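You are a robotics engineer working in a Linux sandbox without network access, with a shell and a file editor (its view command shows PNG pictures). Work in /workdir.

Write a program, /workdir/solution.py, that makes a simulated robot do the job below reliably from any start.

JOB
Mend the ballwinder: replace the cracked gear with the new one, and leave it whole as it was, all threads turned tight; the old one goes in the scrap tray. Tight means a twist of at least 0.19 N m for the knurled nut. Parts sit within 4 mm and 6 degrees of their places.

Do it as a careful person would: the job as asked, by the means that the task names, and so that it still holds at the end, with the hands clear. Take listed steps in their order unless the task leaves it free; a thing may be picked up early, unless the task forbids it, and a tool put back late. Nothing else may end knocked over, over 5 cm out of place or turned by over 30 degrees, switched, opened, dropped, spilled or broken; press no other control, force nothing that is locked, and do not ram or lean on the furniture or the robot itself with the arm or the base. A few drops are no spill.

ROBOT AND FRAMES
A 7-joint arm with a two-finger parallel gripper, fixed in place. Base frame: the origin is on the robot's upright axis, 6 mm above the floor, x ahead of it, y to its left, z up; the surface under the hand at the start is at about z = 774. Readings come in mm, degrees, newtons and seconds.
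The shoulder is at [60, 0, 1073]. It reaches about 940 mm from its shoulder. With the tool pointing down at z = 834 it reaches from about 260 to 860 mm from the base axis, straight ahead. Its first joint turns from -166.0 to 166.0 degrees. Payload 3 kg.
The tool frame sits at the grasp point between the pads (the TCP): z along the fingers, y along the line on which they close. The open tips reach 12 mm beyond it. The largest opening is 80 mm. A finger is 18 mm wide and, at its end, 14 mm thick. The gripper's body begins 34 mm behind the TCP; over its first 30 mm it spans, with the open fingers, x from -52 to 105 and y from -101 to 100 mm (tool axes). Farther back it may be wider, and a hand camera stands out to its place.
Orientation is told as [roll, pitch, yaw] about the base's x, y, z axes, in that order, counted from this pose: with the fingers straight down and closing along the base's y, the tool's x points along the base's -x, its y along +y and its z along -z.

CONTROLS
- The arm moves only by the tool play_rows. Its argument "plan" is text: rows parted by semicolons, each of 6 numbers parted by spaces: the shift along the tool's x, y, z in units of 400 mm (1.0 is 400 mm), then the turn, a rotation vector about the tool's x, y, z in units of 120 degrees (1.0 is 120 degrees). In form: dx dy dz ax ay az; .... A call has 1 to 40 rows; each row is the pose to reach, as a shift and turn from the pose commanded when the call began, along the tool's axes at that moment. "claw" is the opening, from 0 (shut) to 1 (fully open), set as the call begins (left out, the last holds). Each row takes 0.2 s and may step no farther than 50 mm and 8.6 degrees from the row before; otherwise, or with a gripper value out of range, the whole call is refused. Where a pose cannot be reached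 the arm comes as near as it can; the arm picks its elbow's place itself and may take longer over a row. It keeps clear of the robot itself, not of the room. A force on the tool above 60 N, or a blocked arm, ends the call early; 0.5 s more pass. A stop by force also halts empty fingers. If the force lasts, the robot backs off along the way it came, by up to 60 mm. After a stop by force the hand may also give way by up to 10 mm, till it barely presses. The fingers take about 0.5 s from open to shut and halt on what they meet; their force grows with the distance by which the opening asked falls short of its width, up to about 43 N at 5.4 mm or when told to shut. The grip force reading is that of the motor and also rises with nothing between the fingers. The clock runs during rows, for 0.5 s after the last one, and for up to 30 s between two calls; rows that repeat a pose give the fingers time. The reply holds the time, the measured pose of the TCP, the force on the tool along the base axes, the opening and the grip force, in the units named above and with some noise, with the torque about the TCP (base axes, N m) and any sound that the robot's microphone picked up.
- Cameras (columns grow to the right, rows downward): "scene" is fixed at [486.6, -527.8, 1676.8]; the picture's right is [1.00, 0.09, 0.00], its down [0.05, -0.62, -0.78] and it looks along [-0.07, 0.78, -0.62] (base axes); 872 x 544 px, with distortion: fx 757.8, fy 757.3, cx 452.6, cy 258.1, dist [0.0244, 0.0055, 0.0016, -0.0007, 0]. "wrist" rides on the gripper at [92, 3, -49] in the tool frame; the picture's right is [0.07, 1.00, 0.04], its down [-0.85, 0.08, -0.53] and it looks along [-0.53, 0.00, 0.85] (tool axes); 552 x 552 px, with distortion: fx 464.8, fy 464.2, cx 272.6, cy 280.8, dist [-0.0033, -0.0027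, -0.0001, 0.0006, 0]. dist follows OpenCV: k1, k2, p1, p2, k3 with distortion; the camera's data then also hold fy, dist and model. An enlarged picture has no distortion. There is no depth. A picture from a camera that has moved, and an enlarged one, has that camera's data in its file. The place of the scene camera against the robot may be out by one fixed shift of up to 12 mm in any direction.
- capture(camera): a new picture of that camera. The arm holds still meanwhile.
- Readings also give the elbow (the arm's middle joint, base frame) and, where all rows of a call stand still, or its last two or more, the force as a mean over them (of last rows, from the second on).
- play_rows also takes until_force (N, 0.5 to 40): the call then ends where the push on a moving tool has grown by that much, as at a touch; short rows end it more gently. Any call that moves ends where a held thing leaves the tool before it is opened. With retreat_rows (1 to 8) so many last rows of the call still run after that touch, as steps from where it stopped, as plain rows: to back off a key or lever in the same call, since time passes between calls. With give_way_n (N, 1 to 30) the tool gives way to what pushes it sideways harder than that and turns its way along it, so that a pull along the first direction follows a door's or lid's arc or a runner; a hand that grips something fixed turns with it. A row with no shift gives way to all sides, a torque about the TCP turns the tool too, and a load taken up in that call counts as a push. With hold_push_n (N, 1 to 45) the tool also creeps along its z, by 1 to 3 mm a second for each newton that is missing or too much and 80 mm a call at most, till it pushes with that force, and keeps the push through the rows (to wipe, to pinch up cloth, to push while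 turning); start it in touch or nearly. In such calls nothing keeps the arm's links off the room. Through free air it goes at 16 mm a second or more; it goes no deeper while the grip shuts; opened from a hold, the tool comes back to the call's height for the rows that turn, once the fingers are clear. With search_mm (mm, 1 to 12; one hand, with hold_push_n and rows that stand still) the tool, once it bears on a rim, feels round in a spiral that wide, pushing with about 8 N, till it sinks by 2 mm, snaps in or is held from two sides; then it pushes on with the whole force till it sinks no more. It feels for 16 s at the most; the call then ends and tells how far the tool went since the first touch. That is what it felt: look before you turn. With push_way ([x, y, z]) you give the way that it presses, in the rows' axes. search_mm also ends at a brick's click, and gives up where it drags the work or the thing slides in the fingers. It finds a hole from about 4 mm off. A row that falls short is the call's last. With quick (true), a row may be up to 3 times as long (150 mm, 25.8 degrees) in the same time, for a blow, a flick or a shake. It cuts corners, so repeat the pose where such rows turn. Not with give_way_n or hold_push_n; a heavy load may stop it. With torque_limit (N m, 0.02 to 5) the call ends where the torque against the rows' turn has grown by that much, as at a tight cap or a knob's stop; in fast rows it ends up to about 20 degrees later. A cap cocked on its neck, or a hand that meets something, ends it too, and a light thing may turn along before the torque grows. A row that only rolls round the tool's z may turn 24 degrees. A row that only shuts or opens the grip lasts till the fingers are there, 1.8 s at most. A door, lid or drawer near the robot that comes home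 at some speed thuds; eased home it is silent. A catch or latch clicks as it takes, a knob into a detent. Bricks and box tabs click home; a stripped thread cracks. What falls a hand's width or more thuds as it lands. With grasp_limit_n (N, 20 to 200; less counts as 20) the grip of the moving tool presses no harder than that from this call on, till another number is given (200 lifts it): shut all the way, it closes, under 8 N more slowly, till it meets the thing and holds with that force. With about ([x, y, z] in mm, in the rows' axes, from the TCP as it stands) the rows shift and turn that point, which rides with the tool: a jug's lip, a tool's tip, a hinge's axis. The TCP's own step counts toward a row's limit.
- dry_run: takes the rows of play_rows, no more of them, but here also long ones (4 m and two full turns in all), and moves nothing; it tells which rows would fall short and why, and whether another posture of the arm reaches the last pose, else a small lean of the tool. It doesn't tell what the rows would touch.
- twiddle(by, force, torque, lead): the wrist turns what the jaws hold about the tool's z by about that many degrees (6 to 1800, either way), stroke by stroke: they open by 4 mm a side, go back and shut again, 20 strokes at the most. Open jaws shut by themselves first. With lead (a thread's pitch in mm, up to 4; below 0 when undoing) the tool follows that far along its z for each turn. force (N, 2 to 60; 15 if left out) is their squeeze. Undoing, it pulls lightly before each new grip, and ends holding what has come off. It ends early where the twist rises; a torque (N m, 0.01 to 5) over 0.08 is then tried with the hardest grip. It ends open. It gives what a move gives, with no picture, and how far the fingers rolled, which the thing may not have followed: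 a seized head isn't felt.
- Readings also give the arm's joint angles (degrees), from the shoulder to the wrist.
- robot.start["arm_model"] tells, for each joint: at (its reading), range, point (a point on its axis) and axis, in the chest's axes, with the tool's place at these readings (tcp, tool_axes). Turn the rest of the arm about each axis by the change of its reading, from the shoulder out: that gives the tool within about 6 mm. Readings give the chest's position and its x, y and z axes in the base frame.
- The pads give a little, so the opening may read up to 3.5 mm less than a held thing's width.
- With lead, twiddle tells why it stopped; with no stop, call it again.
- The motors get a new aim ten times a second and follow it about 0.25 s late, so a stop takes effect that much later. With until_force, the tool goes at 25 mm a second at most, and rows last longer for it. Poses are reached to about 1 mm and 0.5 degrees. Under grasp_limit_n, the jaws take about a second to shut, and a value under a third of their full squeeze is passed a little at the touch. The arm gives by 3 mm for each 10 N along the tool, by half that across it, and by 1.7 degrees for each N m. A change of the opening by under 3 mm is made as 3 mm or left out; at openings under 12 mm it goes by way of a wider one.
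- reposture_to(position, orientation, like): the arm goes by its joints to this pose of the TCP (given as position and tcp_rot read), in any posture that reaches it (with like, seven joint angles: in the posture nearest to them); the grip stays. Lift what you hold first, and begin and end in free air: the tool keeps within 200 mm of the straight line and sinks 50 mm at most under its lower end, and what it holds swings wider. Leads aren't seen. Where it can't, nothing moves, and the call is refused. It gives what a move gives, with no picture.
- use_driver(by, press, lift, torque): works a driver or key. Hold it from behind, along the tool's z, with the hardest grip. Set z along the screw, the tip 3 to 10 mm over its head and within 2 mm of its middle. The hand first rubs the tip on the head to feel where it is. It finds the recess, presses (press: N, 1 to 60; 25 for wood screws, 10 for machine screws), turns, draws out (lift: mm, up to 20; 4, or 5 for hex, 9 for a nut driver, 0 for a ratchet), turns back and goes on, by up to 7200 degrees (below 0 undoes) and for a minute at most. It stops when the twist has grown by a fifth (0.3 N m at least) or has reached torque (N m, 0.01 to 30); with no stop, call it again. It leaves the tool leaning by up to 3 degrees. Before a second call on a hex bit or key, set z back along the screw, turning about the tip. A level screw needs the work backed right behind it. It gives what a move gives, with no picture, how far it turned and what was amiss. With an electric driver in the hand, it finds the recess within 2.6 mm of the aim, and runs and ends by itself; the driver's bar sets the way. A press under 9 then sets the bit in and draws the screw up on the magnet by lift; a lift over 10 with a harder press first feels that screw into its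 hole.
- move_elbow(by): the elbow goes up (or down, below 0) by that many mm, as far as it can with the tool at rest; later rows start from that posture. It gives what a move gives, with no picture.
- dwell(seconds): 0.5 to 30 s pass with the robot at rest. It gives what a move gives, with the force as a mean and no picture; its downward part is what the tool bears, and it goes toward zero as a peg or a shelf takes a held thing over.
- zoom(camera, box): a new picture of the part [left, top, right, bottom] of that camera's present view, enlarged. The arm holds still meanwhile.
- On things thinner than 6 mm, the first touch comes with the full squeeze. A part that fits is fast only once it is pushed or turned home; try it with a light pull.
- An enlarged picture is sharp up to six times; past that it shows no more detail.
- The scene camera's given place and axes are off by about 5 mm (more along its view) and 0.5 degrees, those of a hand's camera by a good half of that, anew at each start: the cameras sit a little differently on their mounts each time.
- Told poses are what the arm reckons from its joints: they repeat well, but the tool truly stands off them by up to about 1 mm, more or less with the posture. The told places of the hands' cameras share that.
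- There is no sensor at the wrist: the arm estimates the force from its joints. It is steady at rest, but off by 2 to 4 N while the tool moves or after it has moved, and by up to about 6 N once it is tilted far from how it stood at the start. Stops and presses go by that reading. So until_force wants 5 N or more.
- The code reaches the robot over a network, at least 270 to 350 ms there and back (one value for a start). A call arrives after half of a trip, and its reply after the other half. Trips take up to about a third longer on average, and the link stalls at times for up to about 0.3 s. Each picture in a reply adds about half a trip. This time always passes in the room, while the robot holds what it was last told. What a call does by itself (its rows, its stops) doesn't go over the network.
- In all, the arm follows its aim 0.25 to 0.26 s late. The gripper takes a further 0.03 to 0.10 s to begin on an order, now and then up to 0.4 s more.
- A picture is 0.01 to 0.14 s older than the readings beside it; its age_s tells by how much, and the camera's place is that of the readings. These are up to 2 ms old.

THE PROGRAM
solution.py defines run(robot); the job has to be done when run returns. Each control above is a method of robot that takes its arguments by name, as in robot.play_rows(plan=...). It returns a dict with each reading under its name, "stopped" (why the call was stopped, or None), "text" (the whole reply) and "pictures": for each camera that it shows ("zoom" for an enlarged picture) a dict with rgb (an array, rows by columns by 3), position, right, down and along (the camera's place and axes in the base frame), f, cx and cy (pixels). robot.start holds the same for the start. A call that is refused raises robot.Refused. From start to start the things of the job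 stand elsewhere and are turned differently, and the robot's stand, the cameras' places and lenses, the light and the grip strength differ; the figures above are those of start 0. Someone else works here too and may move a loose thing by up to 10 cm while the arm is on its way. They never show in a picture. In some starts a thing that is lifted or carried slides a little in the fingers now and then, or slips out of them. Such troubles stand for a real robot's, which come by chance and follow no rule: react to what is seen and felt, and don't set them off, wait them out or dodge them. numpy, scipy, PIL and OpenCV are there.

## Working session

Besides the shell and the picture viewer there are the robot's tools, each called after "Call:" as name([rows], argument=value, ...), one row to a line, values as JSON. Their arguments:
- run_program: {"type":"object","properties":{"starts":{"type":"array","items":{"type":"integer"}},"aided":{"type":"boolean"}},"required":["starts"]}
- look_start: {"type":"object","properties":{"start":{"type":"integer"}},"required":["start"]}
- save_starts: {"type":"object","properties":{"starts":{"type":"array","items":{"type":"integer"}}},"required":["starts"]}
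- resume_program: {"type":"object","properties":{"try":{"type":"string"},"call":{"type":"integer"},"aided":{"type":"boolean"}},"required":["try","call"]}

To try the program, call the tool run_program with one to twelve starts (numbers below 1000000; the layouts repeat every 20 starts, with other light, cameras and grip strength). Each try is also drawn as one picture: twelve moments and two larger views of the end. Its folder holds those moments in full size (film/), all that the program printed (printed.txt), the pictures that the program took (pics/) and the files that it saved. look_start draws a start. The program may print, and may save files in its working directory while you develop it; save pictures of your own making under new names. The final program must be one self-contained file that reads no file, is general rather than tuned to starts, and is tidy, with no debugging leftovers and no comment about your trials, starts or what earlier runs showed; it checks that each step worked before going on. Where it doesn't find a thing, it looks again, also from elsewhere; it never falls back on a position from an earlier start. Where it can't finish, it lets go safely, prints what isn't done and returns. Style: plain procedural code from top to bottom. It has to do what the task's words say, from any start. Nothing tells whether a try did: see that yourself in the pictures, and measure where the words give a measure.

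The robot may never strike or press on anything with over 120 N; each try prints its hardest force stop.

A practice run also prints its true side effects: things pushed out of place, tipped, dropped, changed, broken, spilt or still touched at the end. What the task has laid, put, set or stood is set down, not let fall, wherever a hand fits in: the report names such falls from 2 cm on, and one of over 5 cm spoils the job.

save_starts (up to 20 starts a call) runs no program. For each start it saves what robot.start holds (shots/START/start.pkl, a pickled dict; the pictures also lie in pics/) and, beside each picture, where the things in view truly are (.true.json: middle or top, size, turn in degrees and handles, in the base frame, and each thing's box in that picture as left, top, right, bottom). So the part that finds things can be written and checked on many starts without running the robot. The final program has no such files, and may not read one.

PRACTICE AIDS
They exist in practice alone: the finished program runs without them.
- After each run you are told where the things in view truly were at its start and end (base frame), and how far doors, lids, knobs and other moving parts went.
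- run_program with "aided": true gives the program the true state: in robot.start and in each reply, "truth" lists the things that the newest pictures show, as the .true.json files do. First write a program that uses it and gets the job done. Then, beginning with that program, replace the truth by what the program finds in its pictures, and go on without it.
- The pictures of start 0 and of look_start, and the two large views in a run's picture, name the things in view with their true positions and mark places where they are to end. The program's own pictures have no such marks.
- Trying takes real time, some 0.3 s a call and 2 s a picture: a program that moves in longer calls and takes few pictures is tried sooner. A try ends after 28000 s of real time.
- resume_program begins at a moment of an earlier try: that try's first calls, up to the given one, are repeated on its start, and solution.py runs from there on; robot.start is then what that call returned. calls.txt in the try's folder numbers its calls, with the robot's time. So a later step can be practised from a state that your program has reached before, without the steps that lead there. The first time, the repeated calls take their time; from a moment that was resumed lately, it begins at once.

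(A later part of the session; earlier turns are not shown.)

```bash
cd /workdir && cat src/a_geom.py src/b_parts.py src/d_motion.py
```

```text
"""Mends the ballwinder: takes it apart, scraps the cracked gear, fits the new one and puts it together again.

Things are found by laying the outlines of simple models on the edges in the wrist camera's pictures. Poses are
4 x 4 matrices in the base frame, in mm. All that is known at a moment is kept in the dict called job.
"""
import itertools

import cv2
import numpy as np
from scipy.ndimage import maximum_filter1d
from scipy.optimize import least_squares
from scipy.spatial.transform import Rotation

UP = np.array([0.0, 0.0, 1.0])
FINGERS_DOWN = np.diag([-1.0, 1.0, -1.0])


# ---------------------------------------------------------------- frames

def turn(axis, degrees):
    return Rotation.from_euler(axis, degrees, degrees=True).as_matrix()


def frame(place=(0, 0, 0), axes=np.eye(3)):
    pose = np.eye(4)
    pose[:3, :3], pose[:3, 3] = axes, place
    return pose


def level(place, yaw):
    return frame(place, turn('z', yaw))


def apply(pose, points):
    return np.asarray(points, float) @ pose[:3, :3].T + pose[:3, 3]


def nudged(pose, change):
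    """The pose shifted by change[:3] (mm) and turned in place by change[3:] (degrees)."""
    spin = Rotation.from_rotvec(change[3:6], degrees=True).as_matrix()
    return frame(pose[:3, 3] + change[:3], spin @ pose[:3, :3])


def raised(pose, height):
    return frame(height * UP) @ pose


def spun(pose, degrees):
    return frame(pose[:3, 3], turn('z', degrees) @ pose[:3, :3])


def difference(pose, other):
    """The shift and turn that nudge the other pose into this one."""
    spin = Rotation.from_matrix(pose[:3, :3] @ other[:3, :3].T).as_rotvec(degrees=True)
    return np.r_[pose[:3, 3] - other[:3, 3], spin]


def distance(pose, other):
    return np.linalg.norm(pose[:3, 3] - other[:3, 3])


def nearest_on(path, pose):
    """The pose that is nearest to this one on the straight lines that lead up to the path's poses."""
    spans = [(start, difference(end, start)) for start, end in zip(path, path[1:])]
    feet = [nudged(start, span * min(1, difference(pose, start) @ span / (span @ span + 1e-9)))
            for start, span in spans]
    return min(feet, key=lambda foot: np.linalg.norm(difference(foot, pose)))


def yaw_of(pose):
    return np.degrees(np.arctan2(pose[1, 0], pose[0, 0]))


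def tilt_of(pose):
    return np.degrees(np.arccos(np.clip(pose[2, 2], -1, 1)))


def wrap(angle, period=360.0):
    return (angle + period / 2) % period - period / 2


def unit(vectors):
    return vectors / np.maximum(np.linalg.norm(vectors, axis=-1, keepdims=True), 1e-9)


# ---------------------------------------------------------------- shapes

def circle(radius, z, x=0.0, y=0.0):
    angles = np.linspace(0, 2 * np.pi, 36, endpoint=False)
    return np.c_[x + radius * np.cos(angles), y + radius * np.sin(angles), np.full(36, z)]


def rectangle(x0, x1, y0, y1, z):
    return np.array([[x0, y0, z], [x1, y0, z], [x1, y1, z], [x0, y1, z]], float)


def solid(low, high, creases='top side'):
    """A convex body between two outlines. Edges that aren't creases show only against the background."""
    count = len(low)
    low_next, high_next = np.roll(low, -1, 0), np.roll(high, -1, 0)
    side = unit(np.cross(low_next - low, high - low))
    up = np.tile(UP, (count, 1))
    normals = np.vstack([side, UP, -UP])
    return dict(start=np.vstack([low, high, low]), end=np.vstack([low_next, high_next, high]),
                left=np.vstack([side, side, side]), right=np.vstack([-up, up, np.roll(side, 1, 0)]),
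                crease=np.repeat([True, 'top' in creases, 'side' in creases], count),
                bodies=[(normals, np.sum(normals * np.vstack([low, high[0], low[0]]), 1))])


def cone(r0, r1, z0, z1, x=0.0, y=0.0, creases='top'):
    return solid(circle(r0, z0, x, y), circle(r1, z1, x, y), creases)


def block(x0, x1, y0, y1, z0, z1, creases='top side'):
    return solid(rectangle(x0, x1, y0, y1, z0), rectangle(x0, x1, y0, y1, z1), creases)


def rim(outline, facing=UP):
    """The edge of a hole in a flat face."""
    face = np.tile(facing, (len(outline), 1))
    return dict(start=outline, end=np.roll(outline, -1, 0), left=face, right=face,
                crease=np.ones(len(outline), bool), bodies=[])


def placed(shape, pose):
    scale = np.linalg.norm(pose[:3, 0])
    axes, place = pose[:3, :3] / scale, pose[:3, 3]
    return dict(start=apply(pose, shape['start']), end=apply(pose, shape['end']),
                left=shape['left'] @ axes.T, right=shape['right'] @ axes.T, crease=shape['crease'],
                bodies=[(normals @ axes.T, scale * reach + normals @ axes.T @ place)
                        for normals, reach in shape['bodies']])


def joined(*shapes):
    whole = {key: np.concatenate([shape[key] for shape in shapes]) for key in shapes[0] if key != 'bodies'}
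    return dict(whole, bodies=[body for shape in shapes for body in shape['bodies']])


def screen(shape):
    """The shape as something that only hides what lies behind it."""
    return {key: value if key == 'bodies' else value[:0] for key, value in shape.items()}


def clearances(bodies, points):
    """About how far each point lies outside of each body."""
    return np.array([(points @ normals.T - reach).max(-1) for normals, reach in bodies])


def headroom(bodies, points, margin):
    """How far the points can sink until one of them is only the margin away from a body."""
    room = np.inf
    for normals, reach in bodies:
        slope = np.where(abs(normals[:, 2]) < 1e-9, 1e-9, normals[:, 2])
        cuts = (points @ normals.T - reach - margin) / slope
        top, bottom = cuts[:, slope > 0].max(1), cuts[:, slope < 0].min(1)
        room = top[top < bottom].min(initial=room)
    return room


# ---------------------------------------------------------------- the ballwinder's parts
# Sizes are in mm for a winder of nominal size; the true scale is measured by the camera. Each part's
# frame is at the middle of its foot. The winder's is under the cover's middle, x from crank to spool.

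CRANK_X, GEAR_X, SPOOL_X = -48.2, 9.7, 48.2
SPOOL_TOP = 120.8
TOOTH_PITCH = 18.0
THREAD_LEAD = 1.0
SEATED, STARTED = 2.5, 9.0  # how far over its seat a part may seem to be, and a nut or spool that is well on its way
BOARD_HEIGHT = 24.0
TABLE_HEIGHT = 774.0  # only to aim the first look


def tooth_outline(width, z):
    half = np.array([[20.5, 1.85 * width, z], [23.5, 1.6 * width, z], [26.0, 0.6 * width, z]])
    return np.vstack([half * [1, -1, 1], half[::-1]])


TOOTH = joined(solid(tooth_outline(0.36, 0), tooth_outline(1, 1.9), ''),
               solid(tooth_outline(1, 1.9), tooth_outline(1, 5.7), ''),
               solid(tooth_outline(1, 5.7), tooth_outline(0.36, 7.6), ''))
GEAR_BLANK = joined(screen(cone(21, 21, 0, 7.6)), rim(circle(21, 7.6)), cone(8.6, 8.6, 7.6, 20.1, creases=''),
                    cone(8.6, 7.7, 20.1, 21), rim(circle(4, 21)), rim(circle(21, 0), -UP), rim(circle(4.5, 0), -UP))
GEAR = joined(GEAR_BLANK, *[placed(TOOTH, level((0, 0, 0), angle)) for angle in np.arange(9, 360, TOOTH_PITCH)])
COVER = joined(block(-90, 90, -42.1, 42.1, 0.5, 3), block(-5.4, 5.4, -20.2, 20.2, 3, 14.8),
               rim(circle(11.5, 3, CRANK_X)), rim(circle(11.5, 3, SPOOL_X)))
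SPOOL = joined(cone(26.9, 26.9, 0, 3.7), cone(18.2, 15.4, 3.7, 74.5, creases=''), cone(15.4, 13.5, 74.5, 78.5),
               rim(circle(9, 0), -UP))
CRANK = joined(block(-12.5, 12.5, -12.5, 12.5, 0, 9.5), rim(rectangle(-7.4, 7.4, -7.4, 7.4, 9.5)),
               block(-57.4, -12.5, -6.5, 6.5, 1.1, 8.8), cone(7.5, 7.5, 8.8, 32.7, -49.9, creases=''),
               cone(7.5, 5.7, 32.7, 35.5, -49.9), rim(rectangle(-7.4, 7.4, -7.4, 7.4, 0), -UP))
NUT = joined(cone(8.1, 8.1, 0, 6.9), cone(13.6, 13.6, 6.9, 15.8, creases=''), cone(13.2, 12.5, 15.8, 17.3),
             rim(circle(3.1, 17.3)), rim(circle(3.1, 0), -UP))
CASE = joined(block(-95.4, 118.8, -45.8, 45.8, 0, 13, ''),
              block(-90, 90, -42.1, -39.4, 13, 38.2), block(-90, 90, 39.4, 42.1, 13, 38.2),
              block(-90, -87.3, -42.1, 42.1, 13, 38.2), block(87.3, 90, -42.1, 42.1, 13, 38.2),
              rim(circle(30.6, 23, CRANK_X)), screen(cone(30.6, 30.6, 15, 23, CRANK_X)),
              cone(10.6, 10.6, 23, 59, CRANK_X, creases=''), screen(cone(9.8, 8, 59, 69, CRANK_X)),
              cone(2.8, 2.8, 69, 80.5, CRANK_X, creases=''),
              cone(10.6, 10.6, 23, 41.2, SPOOL_X), cone(7.7, 7.7, 41.2, 63.3, SPOOL_X, creases=''),
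              cone(7.7, 6, 63.3, 66.1, SPOOL_X), rim(circle(4, 66.1, SPOOL_X)))
YARN_GUIDE = cone(10, 10, 13, 83, 108, 30)
TRAY = joined(rim(np.vstack([circle(10.5, 19, 29.5 * x, 29.5 * y)[np.arange(9 * k, 9 * k + 10, 3) % 36]
                             for k, (x, y) in enumerate([(1, 1), (-1, 1), (-1, -1), (1, -1)])])),
              rim(rectangle(-30, 30, -30, 30, 0), -UP),
              *[placed(screen(block(35, 38, -35, 35, 0, 17)), level((0, 0, 0), yaw)) for yaw in range(0, 360, 90)])

# seat: its place on the winder; pin: how far it has to rise from there to be free; grip: the height of the grasp
# point; width: what the pads hold there; across: the hand's yaw on it; period: a turn that leaves it alike;
# twists: the turns to try when it is held up on its way down the pin; berth: where along the front of the board it
# is best parked, and the length and depth of table that it needs.
GEAR_FACTS = dict(shape=GEAR_BLANK, seat=(GEAR_X, 0, 15.1), pin=25, grip=21.5, width=15.5, across=0,
                  period=TOOTH_PITCH, twists=(-5, 5, -10), berth=(250, 80, 80))
PARTS = {
    'spool': dict(shape=SPOOL, seat=(SPOOL_X, 0, 42.3), pin=25, grip=62, width=31.3, across=0,
                  period=10, twists=(-12, 12), berth=(145, 80, 80)),
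    'nut': dict(shape=NUT, seat=(CRANK_X, 0, 69.3), pin=12, grip=17, width=25, across=0,
                period=10, twists=(-20,), berth=(-260, 60, 60)),
    'crank': dict(shape=CRANK, seat=(CRANK_X, 0, 59.7), pin=22, grip=13.5, width=23.9, across=0,
                  period=360, twists=(-6, 6, -15, 15, -30, 30), berth=(-180, 80, 80)),
    'cover': dict(shape=COVER, seat=(0, 0, 38.4), pin=43, grip=16.8, width=10.5, across=90,
                  period=360, twists=(-1.5, 1.5), berth=(-20, 200, 110)),
    'old gear': GEAR_FACTS,
    'new gear': GEAR_FACTS,
}

# Where a part that has fallen over can be taken: the middle between the pads, the line on which they close (the
# part's y, turned about its x by a roll and then about its z by one of the yaws), and the width.
ALL_ROUND = range(0, 180, 15)
PINCHES = {
    'spool': [((0, 0, 60), 0, ALL_ROUND, 31.5), ((0, 0, 35), 0, ALL_ROUND, 33.3)],
    'nut': [((0, 0, 12), 0, ALL_ROUND, 25), ((0, 0, 8.6), 90, [0], 17)],
    'crank': [((0, 0, 5), 0, [0], 23.9), ((-50, 0, 25), 0, ALL_ROUND, 14.5), ((-28, 0, 5), 0, [0], 12.5),
              ((-28, 0, 5), 90, [0], 7.5), ((0, 0, 5), 90, [0], 9.3)],
    'cover': [((0, 0, 10), 0, [90], 10.5)],
    **dict.fromkeys(('old gear', 'new gear'), [((0, 0, 15), 0, ALL_ROUND, 15.5), ((0, 0, 4), 0, ALL_ROUND, 50.5),
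                                               ((0, 0, 10.5), 90, [0], 20.7)]),
}


def drooping(degrees):
    """The crank's pose on its seat, where without the nut its arm sinks."""
    return frame((0.15 * degrees, 0, 0.15 * degrees), turn('y', -degrees))


def shape_of(job, name, without=None):
    if name != 'winder':
        return TRAY if name == 'tray' else PARTS[name]['shape']
    shapes = {part: PARTS[part]['shape'] for part in job['fitted'] if part != without}
    if 'crank' in shapes and job['fitted'].get('nut') != 0:
        shapes['crank'] = placed(screen(CRANK), drooping(9))
    return joined(CASE, *[placed(shape, raised(frame(PARTS[part]['seat']), job['fitted'][part]))
                          for part, shape in shapes.items()])


def sized(job, pose):
    return pose @ np.diag([job['scale']] * 3 + [1.0])


def on_winder(job, place):
    return job['where']['winder'] @ frame(np.array(place) * job['scale'])


def seat_of(job, name):
    return on_winder(job, PARTS[name]['seat'])


def on_pin(job, name):
    return raised(seat_of(job, name), job['fitted'][name])


def bulk_of(job, name):
    return joined(GEAR_BLANK, cone(26, 26, 0, 7.6)) if 'gear' in name else shape_of(job, name)


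def corners_of(job, name, pose):
    return apply(sized(job, pose), bulk_of(job, name)['start'])


def resting(job, name, place, axes):
    """The pose of a thing, turned like this, that has its middle over the place and its lowest point at that height."""
    corners = corners_of(job, name, frame(axes=axes))
    return frame(place - np.r_[(corners.min(0) + corners.max(0))[:2] / 2, corners[:, 2].min()], axes)


def is_round(name):
    return name in PARTS and PARTS[name]['period'] < 90


def stands(job, pose):
    """Whether this is an upright pose on the table, on the board or in the tray."""
    return tilt_of(pose) < 6 and pose[2, 3] < job['board'][2, 3] + 10


# ---------------------------------------------------------------- moving the arm

SHOULDER = np.array([60.0, 0.0, 1073.0])
FINGERTIP = 12.0
MOST_LEAN = 60
BLOCKED = 1000.0
# Points on the hand in the tool frame: the underside and the flanks of its body, the camera, and a lug opposite.
HAND = np.vstack([[(x, y, -34) for x in np.linspace(-32, 32, 10) for y in np.linspace(-101, 101, 21)],
                  [(x, y, z) for x in (-32, 32) for y in np.linspace(-101, 101, 15) for z in range(-50, -100, -15)],
                  [(x, y, -38) for x in np.linspace(62, 106, 7) for y in np.linspace(-30, 30, 7)],
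                  [(x, y, z) for x in (-53, 106) for y in np.linspace(-30, 30, 7) for z in (-47, -60, -75)]])


class Mishap(Exception):
    """A step did not work out."""


def hand(place, yaw):
    """Fingers down, with the wrist camera looking toward yaw."""
    return frame(place, turn('z', yaw) @ FINGERS_DOWN)


def hand_yaw(pose):
    return np.degrees(np.arctan2(-pose[0, 1], pose[1, 1]))


def bearing(pose):
    return np.degrees(np.arctan2(pose[1, 3] - SHOULDER[1], pose[0, 3] - SHOULDER[0]))


def wrist_of(pose):
    """The middle of the wrist joint, and the direction in which the hand's axis is set off from it."""
    root = pose @ frame(-207 * UP)
    forearm = turn('z', bearing(root)) @ (0.85, 0, -0.5)
    aside = unit(forearm - pose[:3, 2] * (forearm @ pose[:3, 2]))
    return root[:3, 3] - 88 * aside, aside


def wrist_turn(pose):
    """How far the last joint is from the middle of its range, which spans some 160 degrees either way."""
    x, y, _ = wrist_of(pose)[1] @ pose[:3, :3]
    return wrap(np.degrees(np.arctan2(-y, -x)) - 45)


def overreach(pose):
    return max(0.0, np.linalg.norm(wrist_of(pose)[0] - SHOULDER) - 690)


def way(start, end, stride=40.0, twist=8.0):
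    """Poses from start to end, with the wrist turning the way round that its range allows."""
    shift = end[:3, 3] - start[:3, 3]
    spin = wrist_turn(end) - wrist_turn(start) + wrap(bearing(end) - bearing(start))
    spin += wrap(hand_yaw(end) - hand_yaw(start) - spin)
    lean = difference(spun(end, -spin), start)[3:]
    count = int(np.ceil(max(np.linalg.norm(shift) / stride, (abs(spin) + np.linalg.norm(lean)) / twist, 1)))
    return [spun(nudged(start, part * np.r_[shift, lean]), part * spin) for part in np.arange(1, count + 1) / count]


def plan_of(job, poses):
    """Rows for these poses, as text, and by how many degrees each is turned from the present one."""
    steps = np.linalg.inv(job['aim']) @ np.array(poses)
    spins = Rotation.from_matrix(steps[:, :3, :3]).as_rotvec(degrees=True)
    rows = [' '.join(f'{value:.6f}' for value in row) for row in np.c_[steps[:, :3, 3] / 400, spins / 120]]
    return rows, np.linalg.norm(spins, axis=1)


def play(job, poses, **options):
    """Leads the tool through the poses. Tells whether it was stopped on the way."""
    stopped = False
    while poses and not stopped:
        rows, turns = plan_of(job, poses[:40])
        count = 1 + np.argmax(np.r_[turns[:-1] > 155, True])
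        try:
            reading = job['reading'] = job['robot'].play_rows(plan='; '.join(rows[:count]), **options)
        except job['robot'].Refused as refusal:
            raise Mishap(f'a move was refused: {refusal}') from refusal
        stopped = bool(reading['stopped']) or 'out of reach' in reading['text']
        if stopped and "on the row's line" in reading['text']:
            job['aim'] = nearest_on([job['aim']] + poses[:count], tool_pose(reading))
        else:
            job['aim'] = tool_pose(reading) if stopped else poses[count - 1]
        name, poses = job['held'], poses[count:]
        if name and reading['gripper_width'] < 0.3 * PARTS[name]['width']:
            job['held'], job['where'][name] = None, tool_pose(reading) @ job['grip']
            raise Mishap(f'the {name} slipped out of the fingers')
    return stopped


def trim(job):
    """In free air, draws the pose taken to be commanded toward the measured one, so that errors don't add up."""
    job['aim'] = nudged(job['aim'], 0.3 * difference(tool_pose(job['reading']), job['aim']))


def set_jaws(job, gap, force=200):
    play(job, [job['aim']], claw=min(gap / 80, 1.0), grasp_limit_n=force)
    return job['reading']['gripper_width']


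def feel(job, goal, force=8, stride=2.0):
    """Goes slowly toward the goal. Tells whether something was in the way."""
    return play(job, way(job['aim'], goal, stride), until_force=force)


def load(job):
    """The downward pull on the tool (N), from the force reading and from how far the arm gives."""
    return ((job['aim'][2, 3] - job['reading']['position'][2]) / 0.3 - job['reading']['wrist_force'][2]) / 2


def comes_free(job, rise, force, stride):
    """Pulls gently upward. Tells whether the gripped part came along by itself; if not, the pull is taken back."""
    start = job['aim']
    if not all(feel(job, raised(start, rise), force, stride) for _ in range(2)) and load(job) < 4.5:
        return True
    play(job, way(job['aim'], start, 3))
    return False


def lower(job, goal, slow, beyond):
    """Comes straight down on the goal, gently for the last slow mm, and goes on until it touches or is beyond
    mm lower. Gives the height left over the goal."""
    top = raised(goal, job['aim'][2, 3] - goal[2, 3])
    near = raised(goal, min(slow, top[2, 3] - goal[2, 3]))
    play(job, way(job['aim'], top, 5) + way(top, near, 5) + way(near, raised(goal, -beyond), 2), until_force=8)
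    return job['aim'][2, 3] - goal[2, 3]


def hand_points(pose, gap):
    fingers = [(x, side * (gap / 2 + share * (17 - z / 4)), z) for x in (-9, 0, 9) for side in (-1, 1)
               for share in (0, 0.5, 1) for z in range(12, -30, -5)]
    return apply(pose, np.vstack([HAND, fingers]))


def above(job, pose):
    """The pose raised until the hand and what it holds pass over the winder."""
    lowest = hand_points(pose, 80)[:, 2].min()
    if job['held']:
        lowest = min(lowest, corners_of(job, job['held'], pose @ job['grip'])[:, 2].min())
    top = corners_of(job, 'winder', job['where']['winder'])[:, 2].max()
    return raised(pose, max(0.0, top + 18 - lowest))


def in_reach(job, poses):
    return 'every row is in reach' in job['robot'].dry_run(plan='; '.join(plan_of(job, poses)[0]))['text']


def best_in_reach(job, choices):
    """Of choices that begin with a cost and a pose of the hand, the cheapest that the arm gets to."""
    for choice in sorted(choices, key=lambda choice: choice[0])[:40]:
        if in_reach(job, way(job['aim'], above(job, choice[1]), 100, 20) + [choice[1]]):
            return choice
    raise Mishap('the hand cannot get there')


def swung(heading, pitch):
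    """The hand's pose with the arm half stretched toward the heading and raised at the shoulder by the pitch."""
    return frame(SHOULDER, turn('yz', (-pitch, heading))) @ hand((560, 0, 80), 0)


def clear_mast(job):
    """If the arm is caught behind the camera mast of its own stand, swings it up and over to the front."""
    if in_reach(job, [swung(heading, 0) for heading in np.linspace(bearing(job['aim']), 60, 12)]):
        return
    for heading, pitch in ((160, 0), (160, 80), (110, 80), (60, 80), (60, 40), (60, 0)):
        try:
            job['reading'] = job['robot'].reposture_to(
                position=swung(heading, pitch)[:3, 3].tolist(), orientation=[0, -pitch, heading],
                like=[heading, -pitch, 0, 105, 0, 75, 0])
        except job['robot'].Refused as refusal:
            print(f'Trouble: a way over the mast was refused: {refusal}.')
        job['aim'] = tool_pose(job['reading'])


def low_way(job, goal, hover):
    """Poses that take the held part to over the goal, no higher than needed, so that it cannot fall far."""
    corners, bodies = corners_of(job, job['held'], job['grip']), obstacles(job, job['held'])
    part = list(itertools.product(*np.linspace(corners.min(0), corners.max(0), 10).T))
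    points = np.vstack([part, hand_points(np.eye(4), job['reading']['gripper_width'])])
    poses = [job['aim']] + way(job['aim'], goal, 15, 6)
    heights = maximum_filter1d([pose[2, 3] - headroom(bodies, apply(pose, points), 16) for pose in poses], 3)
    heights = np.minimum(heights, [above(job, raised(pose, -500))[2, 3] for pose in poses])
    heights = np.r_[job['aim'][2, 3], heights, above(job, goal)[2, 3] if hover else heights[-1]]
    heights = np.minimum(np.maximum.accumulate(heights), np.maximum.accumulate(heights[::-1])[::-1])
    return [raised(pose, height - pose[2, 3]) for pose, height in zip([poses[0], *poses, goal], heights)]


def travel(job, goal, hover=True, **options):
    """Through free air to above the goal. Unless it is to hover there, a hand with a part in it ends low."""
    if job['held'] and min(tilt_of(job['aim']), tilt_of(goal)) > 165:
        corners = low_way(job, goal, hover)
    else:
        corners = [job['aim'], above(job, job['aim']), above(job, goal)]
    poses = [pose for start, end in zip(corners, corners[1:]) if np.abs(difference(end, start)).max() > 0.01
             for pose in way(start, end, 20 if job['held'] else 40)]
    play(job, poses or [job['aim']], **options)
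    if job['reading']['stopped']:
        raise Mishap('the arm was stopped on its way')
    trim(job)


def back_off(job):
    """Rises gently out of the work."""
    feel(job, raised(job['aim'], 45 if job['held'] else 30), stride=5)
    travel(job, job['aim'])


def obstacles(job, without=None):
    """The bodies that the hand has to keep off: the table, the board, walls for what stands round it, the things."""
    x, y = job['board size'] / 2
    room = joined(block(-999, 999, -999, 999, -99, -BOARD_HEIGHT), block(-x, x, -y, y, -BOARD_HEIGHT, 0),
                  block(-999, 999, y + 70, 999, -99, 250),
                  *[block(*side, front, 999, -99, top) for side in ((-999, -x - 70), (x + 70, 999))
                    for front, top in ((-y, 120), (-999, 0))])
    things = [placed(room, job['board']),
              placed(joined(shape_of(job, 'winder', without), YARN_GUIDE), sized(job, job['where']['winder']))]
    things += [placed(bulk_of(job, name), sized(job, pose)) for name, pose in job['where'].items()
               if name not in ('winder', without, *job['fitted'])]
    return joined(*things)['bodies']


def awkwardness(job, bodies, pose, gap):
    """Next to nothing where hand and wrist are a centimetre clear of the bodies, the arm is at ease and nothing has
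    gone wrong before; more than BLOCKED where they would touch."""
    arm = np.vstack([apply(pose, np.outer(range(-120, -270, -30), UP)), wrist_of(pose)[0]])
    room = np.c_[clearances(bodies, hand_points(pose, gap)), clearances(bodies, arm) - (50, 50, 55, 55, 55, 85)].min(1)
    outward = turn('z', bearing(pose))[:, 0] @ pose[:3, 2]
    return (np.sum((10 - room).clip(0) ** 2 + BLOCKED * (1 - room).clip(0)) + 2000 * max(0.0, outward - 0.6)
            + 5 * overreach(pose) + 100 * max(0.0, abs(wrist_turn(pose)) - 152)
            + 150 * sum(np.linalg.norm(np.delete(difference(pose, other), 2)) < 25 for other in job['failed'])
            + 0.02 * abs(wrist_turn(pose) - wrist_turn(job['aim'])))


def opening(job, name):
    return PARTS[name]['width'] * job['scale'] + (10 if name == 'nut' else 16)


def usual_grip(job, name):
    """A part's pose in the tool frame."""
    height = (PARTS[name]['grip'] - FINGERTIP) * job['scale'] + FINGERTIP
    return np.linalg.inv(hand(height * UP, PARTS[name]['across']))


def hand_on(job, name, pose, grip):
    """The pose of the hand that has the part at this pose or, where that is handier, turned so that it is alike."""
    bodies = obstacles(job, name)
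    tools = {angle: spun(pose, angle) @ np.linalg.inv(grip) for angle in np.arange(0, 360, PARTS[name]['period'])}
    return tools[min(tools, key=lambda angle: awkwardness(job, bodies, tools[angle], opening(job, name)) + (angle > 0))]


def is_handy(job, name):
    """Whether the usual grip gets at a part."""
    if name in job['fitted'] or not stands(job, job['where'][name]):
        return name in job['fitted']
    tool = hand_on(job, name, raised(job['where'][name], 4), usual_grip(job, name))
    return awkwardness(job, obstacles(job, name), tool, opening(job, name)) < BLOCKED


def righted(job, name, grip):
    """The pose nearest to upright in which a part, held like this, meets level ground before the hand does."""
    leans = range(-MOST_LEAN, MOST_LEAN + 1, 5)
    poses = [(frame(axes=turn('y', lean) @ FINGERS_DOWN) @ grip, abs(lean)) for lean in leans]
    for pose, _ in sorted(poses, key=lambda item: tilt_of(item[0]) + item[1] / 10):
        pose = resting(job, name, np.zeros(3), spun(pose, -yaw_of(pose))[:3, :3])
        if hand_points(pose @ np.linalg.inv(grip), 40)[:, 2].min() > 1:
            break
    return pose


def pinches(job, name):
    """Ways to take a part as it lies, each as its cost, the hand's pose and the width held. Those that get it nearest
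    to upright cost least."""
    bodies, choices = obstacles(job), []
    for point, roll, yaws, width in PINCHES[name]:
        for yaw, lean, flip, depth in itertools.product(yaws, range(0, 360, 6), (0, 180), (5, 2)):
            axes = turn('yxz', (lean, roll, yaw)) @ turn('z', flip)
            held = frame(np.array(point) * job['scale'] - (FINGERTIP - depth) * axes[:, 2], axes)
            tool, gap = job['where'][name] @ held, width * job['scale'] + 10
            if tilt_of(tool) < 179 - MOST_LEAN or abs(tool[2, 1]) > 0.5:
                continue
            cost = max(awkwardness(job, bodies, raised(tool, rise), gap) for rise in (0, 10, 25))
            if cost < BLOCKED:
                cost += 8 * tilt_of(righted(job, name, np.linalg.inv(held))) - 50 * depth
                choices.append((cost + 100 * abs(tool[2, 1]) - tilt_of(tool) / 5, tool, gap - 10))
    return choices
```

```bash
cd /workdir && cat src/c_vision.py
```

```text
# ---------------------------------------------------------------- matching shapes to pictures

ON_THE_LEVEL, ANY_WAY = (3, 3, 0.3, 0, 0, 3), (3, 3, 3, 1, 1, 3)  # how freely a fit may shift and turn


def tool_pose(reading):
    return frame(reading['position'], turn('xyz', reading['tcp_rot']) @ FINGERS_DOWN)


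def edge_maps(image):
    """For eight directions, how much of an edge lies within two pixels of each pixel (0 to 250)."""
    dx, dy = (cv2.Sobel(image, -1, *order, scale=1 / 8) for order in ((1, 0), (0, 1)))
    slopes = [np.linalg.norm(np.cos(a) * dx + np.sin(a) * dy, axis=2) for a in np.float32(np.arange(8) * np.pi / 8)]
    clean = [np.maximum(slopes[k] - 1.5 * slopes[k - 4], 0) for k in range(8)]
    maps = [cv2.dilate(np.uint8(250 * edge ** 2 / (edge ** 2 + 12)), np.ones((3, 3))) for edge in clean]
    return np.pad([cv2.blur(edge, (3, 3)) for edge in maps], ((0, 0), (1, 1), (1, 1)), constant_values=50)


def take_picture(job, camera):
    picture, reading = job['robot'].capture(camera=camera)['pictures'][camera], job['reading']
    left, _, right = np.linalg.svd(np.c_[picture['right'], picture['down'], picture['along']])
    gap = reading['gripper_width'] / 2
    finger = solid(rectangle(-12, 12, gap - 0.5, gap + 30, -34), rectangle(-10, 10, gap - 0.5, gap + 16, 13))
    fingers = placed(joined(finger, placed(finger, level((0, 0, 0), 180))), tool_pose(reading))
    image = cv2.GaussianBlur(np.asarray(picture['rgb'], np.float32), (0, 0), 0.8)
    return dict(camera=camera, image=image, edges=edge_maps(image),
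                told=frame(picture['position'], left @ right), hiding=fingers['bodies'],
                focal=np.array([picture['f'], picture.get('fy', picture['f'])]),
                centre=np.array([picture['cx'], picture['cy']]), dist=picture.get('dist', np.zeros(5)))


def shrunk(view, factor):
    """The picture with fewer pixels, in which a rough pose is near enough to be found."""
    if factor > 0.95:
        return view
    image = cv2.resize(view['image'], None, fx=factor, fy=factor, interpolation=cv2.INTER_AREA)
    image = cv2.GaussianBlur(image, (0, 0), 0.81 - 0.8 * factor ** 2)
    return dict(view, image=image, edges=edge_maps(image), focal=view['focal'] * factor,
                centre=(view['centre'] + 0.5) * factor - 0.5)


def eye_of(job, view):
    return view['told'] @ job['mount'] if view['camera'] == 'wrist' else view['told']


def project(job, view, points):
    eye = eye_of(job, view)
    local = (points - eye[:3, 3]) @ eye[:3, :3]
    depth = np.maximum(local[..., 2], 1.0)
    x, y = local[..., 0] / depth, local[..., 1] / depth
    k1, k2, p1, p2, _ = view['dist']
    r2 = np.minimum(x * x + y * y, 1.0)
    gain = 1 + k1 * r2 + k2 * r2 * r2 + np.clip(2 * (p1 * y + p2 * x), -0.1, 0.1)
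    return np.stack([x * gain + p2 * r2, y * gain + p1 * r2], -1) * view['focal'] + view['centre']


def in_picture(view, pixels, margin=3):
    return np.all((pixels > margin) & (pixels < np.array(view['image'].shape[1::-1]) - 1 - margin), -1)


def hidden(bodies, points, eye):
    behind = np.zeros(len(points), bool)
    for normals, reach in bodies:
        slope = (eye - points) @ normals.T
        cut = (reach - 0.1 - points @ normals.T) / np.where(abs(slope) < 1e-9, 1e-9, slope)
        behind |= np.where(slope < 0, cut, 0).max(1, initial=0) < np.where(slope >= 0, cut, 1).min(1, initial=1)
    return behind


def behind(job, view, shape, pose):
    """The same picture, knowing that this shape hides a part of it."""
    return dict(view, hiding=view['hiding'] + placed(screen(shape), sized(job, pose))['bodies'])


def in_sight(job, view, points):
    return in_picture(view, project(job, view, points)) & ~hidden(view['hiding'], points, eye_of(job, view)[:3, 3])


def colours_at(view, pixels):
    grid = pixels.astype(np.float32).reshape(len(pixels), -1, 2)
    colours = cv2.remap(view['image'], grid, None, cv2.INTER_CUBIC, borderMode=cv2.BORDER_REPLICATE)
    return colours.reshape(*pixels.shape[:-1], 3)


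def outline(job, view, shape, pose, count=600, whole=False):
    """Points spread over the edges that the shape shows, and those edges' normals in the picture. Unless the
    whole is asked for, only the points that are in the picture and not behind something else."""
    to_base = sized(job, pose)
    eye = apply(np.linalg.inv(to_base), eye_of(job, view)[:3, 3])
    left, right = (np.sum((eye - shape['start']) * shape[side], 1) > 0 for side in ('left', 'right'))
    shown = (left != right) | (left & shape['crease'])
    start, end = shape['start'][shown], shape['end'][shown]
    run_of = project(job, view, apply(to_base, end)) - project(job, view, apply(to_base, start))
    lengths = np.clip(np.linalg.norm(run_of, axis=1), 1e-6, 900)
    total = np.cumsum(lengths)
    marks = np.arange(0, total[-1], max(2.5, total[-1] / count))
    edge = np.searchsorted(total, marks)
    points = end[edge] + (start - end)[edge] * ((total[edge] - marks) / lengths[edge])[:, None]
    seen = (whole or in_sight(job, view, apply(to_base, points))) & ~hidden(shape['bodies'], points, eye)
    return points[seen], (unit(run_of)[edge, ::-1] * [-1, 1])[seen]


def edge_shares(job, view, points, normals, shifts, count):
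    """For each shift, how well some of an outline's points then lie on the picture's edges."""
    eye, maps, every = eye_of(job, view), view['edges'], max(1, len(points) // count)
    local = np.float32((points[::every] - eye[:3, 3]) @ eye[:3, :3]).T[:, :, None]
    local = local + np.float32(eye[:3, :3].T @ shifts.T)[:, None]
    depth = np.maximum(local[2], 1)
    columns, rows = (np.clip(local[k] / depth * float(view['focal'][k]) + float(view['centre'][k] + 1.5),
                             0, maps.shape[2 - k] - 1).astype(np.int32) for k in (0, 1))
    direction = np.int32(np.round(np.arctan2(normals[::every, 1:], normals[::every, :1]) * 8 / np.pi) % 8)
    found = maps.take((direction * maps.shape[1] + rows) * maps.shape[2] + columns)
    return found.mean(0, dtype=np.float32) / 250 - 0.5 / np.sqrt(len(points))


def search(job, views, shape, poses, shifts, keep):
    """The few poses, out of every pose with every shift, whose outline lies best on the pictures' edges."""
    found = []
    for pose in poses:
        outlines = [outline(job, view, shape, pose, 260, whole=shifts.max() > 20) for view in views]
        if min(len(points) for points, _ in outlines) < 12:
            continue
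        left = shifts
        for count, survivors in ((20, 10 + len(shifts) // 20), (260, 1)):
            scores = sum(edge_shares(job, view, apply(sized(job, pose), points), normals, left, count)
                         for view, (points, normals) in zip(views, outlines))
            left = left[np.argsort(-scores)[:survivors]]
        found.append((scores.max(), frame(left[0]) @ pose))
    best = []
    for _, pose in sorted(found, key=lambda item: -item[0]):
        if len(best) < keep and all(np.abs((pose - other)[:3] * [25, 25, 25, 1]).max() > 3 for other in best):
            best.append(pose)
    return best


def nearest_edges(view, pixels, normals, reach):
    """How far along each normal the likeliest edge lies, and how much it is to be trusted (0 to 1)."""
    steps = np.arange(-reach - 1.5, reach + 1.6, 0.5)
    lines = pixels[:, None] + normals[:, None] * steps[:, None]
    aside = (normals[:, ::-1] * [1, -1])[:, None]
    before, middle, after = (colours_at(view, lines + k * aside) for k in (-1, 0, 1))
    profile = (before + middle + after) / 3
    slope = np.linalg.norm(profile[:, 2:] - profile[:, :-2], axis=2)
    askew = np.linalg.norm(after - before, axis=2)[:, 2:-2] / 2
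    low, peak, high = slope[:, :-2], slope[:, 1:-1], slope[:, 2:]
    strength = np.where((peak > low) & (peak >= high) & (peak > 1.7 * askew) & (peak > 1.5), peak, 0)
    offsets = steps[2:-2] + np.clip(0.25 * (low - high) / np.minimum(low - 2 * peak + high, -1e-6), -0.5, 0.5)
    choice = np.arange(len(pixels)), np.argmax(strength ** 0.6 * np.exp(-2 * (offsets / reach) ** 2), 1)
    return offsets[choice], strength[choice] ** 2 / (strength[choice] ** 2 + 9)


def misfits(job, view, shape, trials, reach):
    """For the outline at the first pose: how its points move at the others, and the nearest edges."""
    points, normals = outline(job, view, shape, trials[0])
    if len(points) < 12:
        return np.zeros((0, len(trials) - 1)), np.zeros(0), np.zeros(0)
    pixels = np.array([project(job, view, apply(sized(job, trial), points)) for trial in trials])
    return np.sum((pixels[1:] - pixels[0]) * normals, 2).T, *nearest_edges(view, pixels[0], normals, reach)


def fit(job, views, shape, pose, spread, axes=np.eye(3)):
    """Slides the outline onto the pictures' edges; spread tells how freely each shift and turn (along the
    axes) may go. Gives the share of the outline that lies on an edge, and the pose."""
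    basis = np.kron(np.eye(2), axes) * np.asarray(spread, float)
    change = np.zeros(6)
    for reach in (6, 4, 3, 2, 2):
        trials = [nudged(pose, basis @ (change + step)) for step in np.vstack([np.zeros(6), 0.01 * np.eye(6)])]
        rows, offsets, trust = map(np.concatenate, zip(*[misfits(job, view, shape, trials, reach) for view in views]))
        if not len(rows):
            return 0.0, pose
        rows, step = rows / 0.01, np.zeros(6)
        for _ in range(5):
            weight = trust / (1 + ((offsets - rows @ step) / (0.4 * reach)) ** 2) ** 2
            step = np.linalg.solve(rows.T * weight @ rows + np.eye(6), rows.T @ (weight * offsets) - change)
        change += step
    return float(np.mean(trust * (abs(offsets - rows @ step) < 1))), nudged(pose, basis @ change)


def best_of(fits):
    return max(fits, key=lambda item: item[0], default=(0.0, None))


def share_in_sight(job, views, shape, pose):
    seen, whole = (sum(len(outline(job, view, shape, pose, whole=flag)[0]) for view in views) for flag in (False, True))
    return seen / whole


def square_grid(half, step):
    line = np.arange(-np.ceil(half / step), np.ceil(half / step) + 1) * step
    return np.stack(np.meshgrid(line, line, 0.0, indexing='ij'), -1).reshape(-1, 3)


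def match(job, view, shape, guess, reach, swing, spread=ON_THE_LEVEL):
    """Fits of the shape within reach (mm) and swing (degrees about the upright) of the guess."""
    step = 3.5 * np.linalg.norm(guess[:3, 3] - view['told'][:3, 3]) / view['focal'][0]
    radius = np.linalg.norm((shape['start'] @ guess[:3, :3].T)[:, :2], axis=1).max()
    turns = np.linspace(-swing, swing, 1 + 2 * int(np.ceil(np.radians(swing) * radius / (1.8 * step))))
    tiles = square_grid(max(reach - 50, 0), 100)
    poses = [nudged(guess, np.r_[tile, 0, 0, angle]) for tile in tiles for angle in turns
             if in_picture(view, project(job, view, guess[:3, 3] + tile), -60)]
    rough = search(job, [view], shape, poses, square_grid(min(reach, 50), step), 2 if reach < 20 else 6)
    return [(quality * min(1, (4 if reach < 20 else 2) * share_in_sight(job, [view], shape, pose)), pose)
            for quality, pose in (fit(job, [view], shape, pose, spread) for pose in rough)]


def black_share(job, views, points):
    """The share of the points that look black or dark grey."""
    black = [False]
    for view in views:
        colours = colours_at(view, project(job, view, points))[in_sight(job, view, points)]
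        light, white = colours.max(1), np.percentile(view['image'][::8, ::8], 95)
        black += list((light < 0.6 * white) & (colours.min(1) > 0.65 * light - 6))
    return np.mean(black)


def tooth_wave(job, view, pose, radius, teeth):
    """The ripple of light along a gear's teeth, as a complex number: angle 0 if one lies on the pose's x axis."""
    angles = np.linspace(0, 2 * np.pi, 24 * teeth, endpoint=False)
    face = np.full(len(angles), 7.6 * (apply(np.linalg.inv(pose), view['told'][:3, 3])[2] > 0))
    wave = 0
    for ring in (radius - 1, radius, radius + 1):
        points = apply(sized(job, pose), np.c_[ring * np.cos(angles), ring * np.sin(angles), face])
        light = colours_at(view, project(job, view, points))[:, 0].clip(1).reshape(teeth, 24) ** 2
        seen = in_sight(job, view, points).reshape(teeth, 24).all(1, keepdims=True)
        wave += np.mean((seen * light / light.mean(1, keepdims=True)).ravel() * np.exp(1j * teeth * angles)) / 3
    return wave
```

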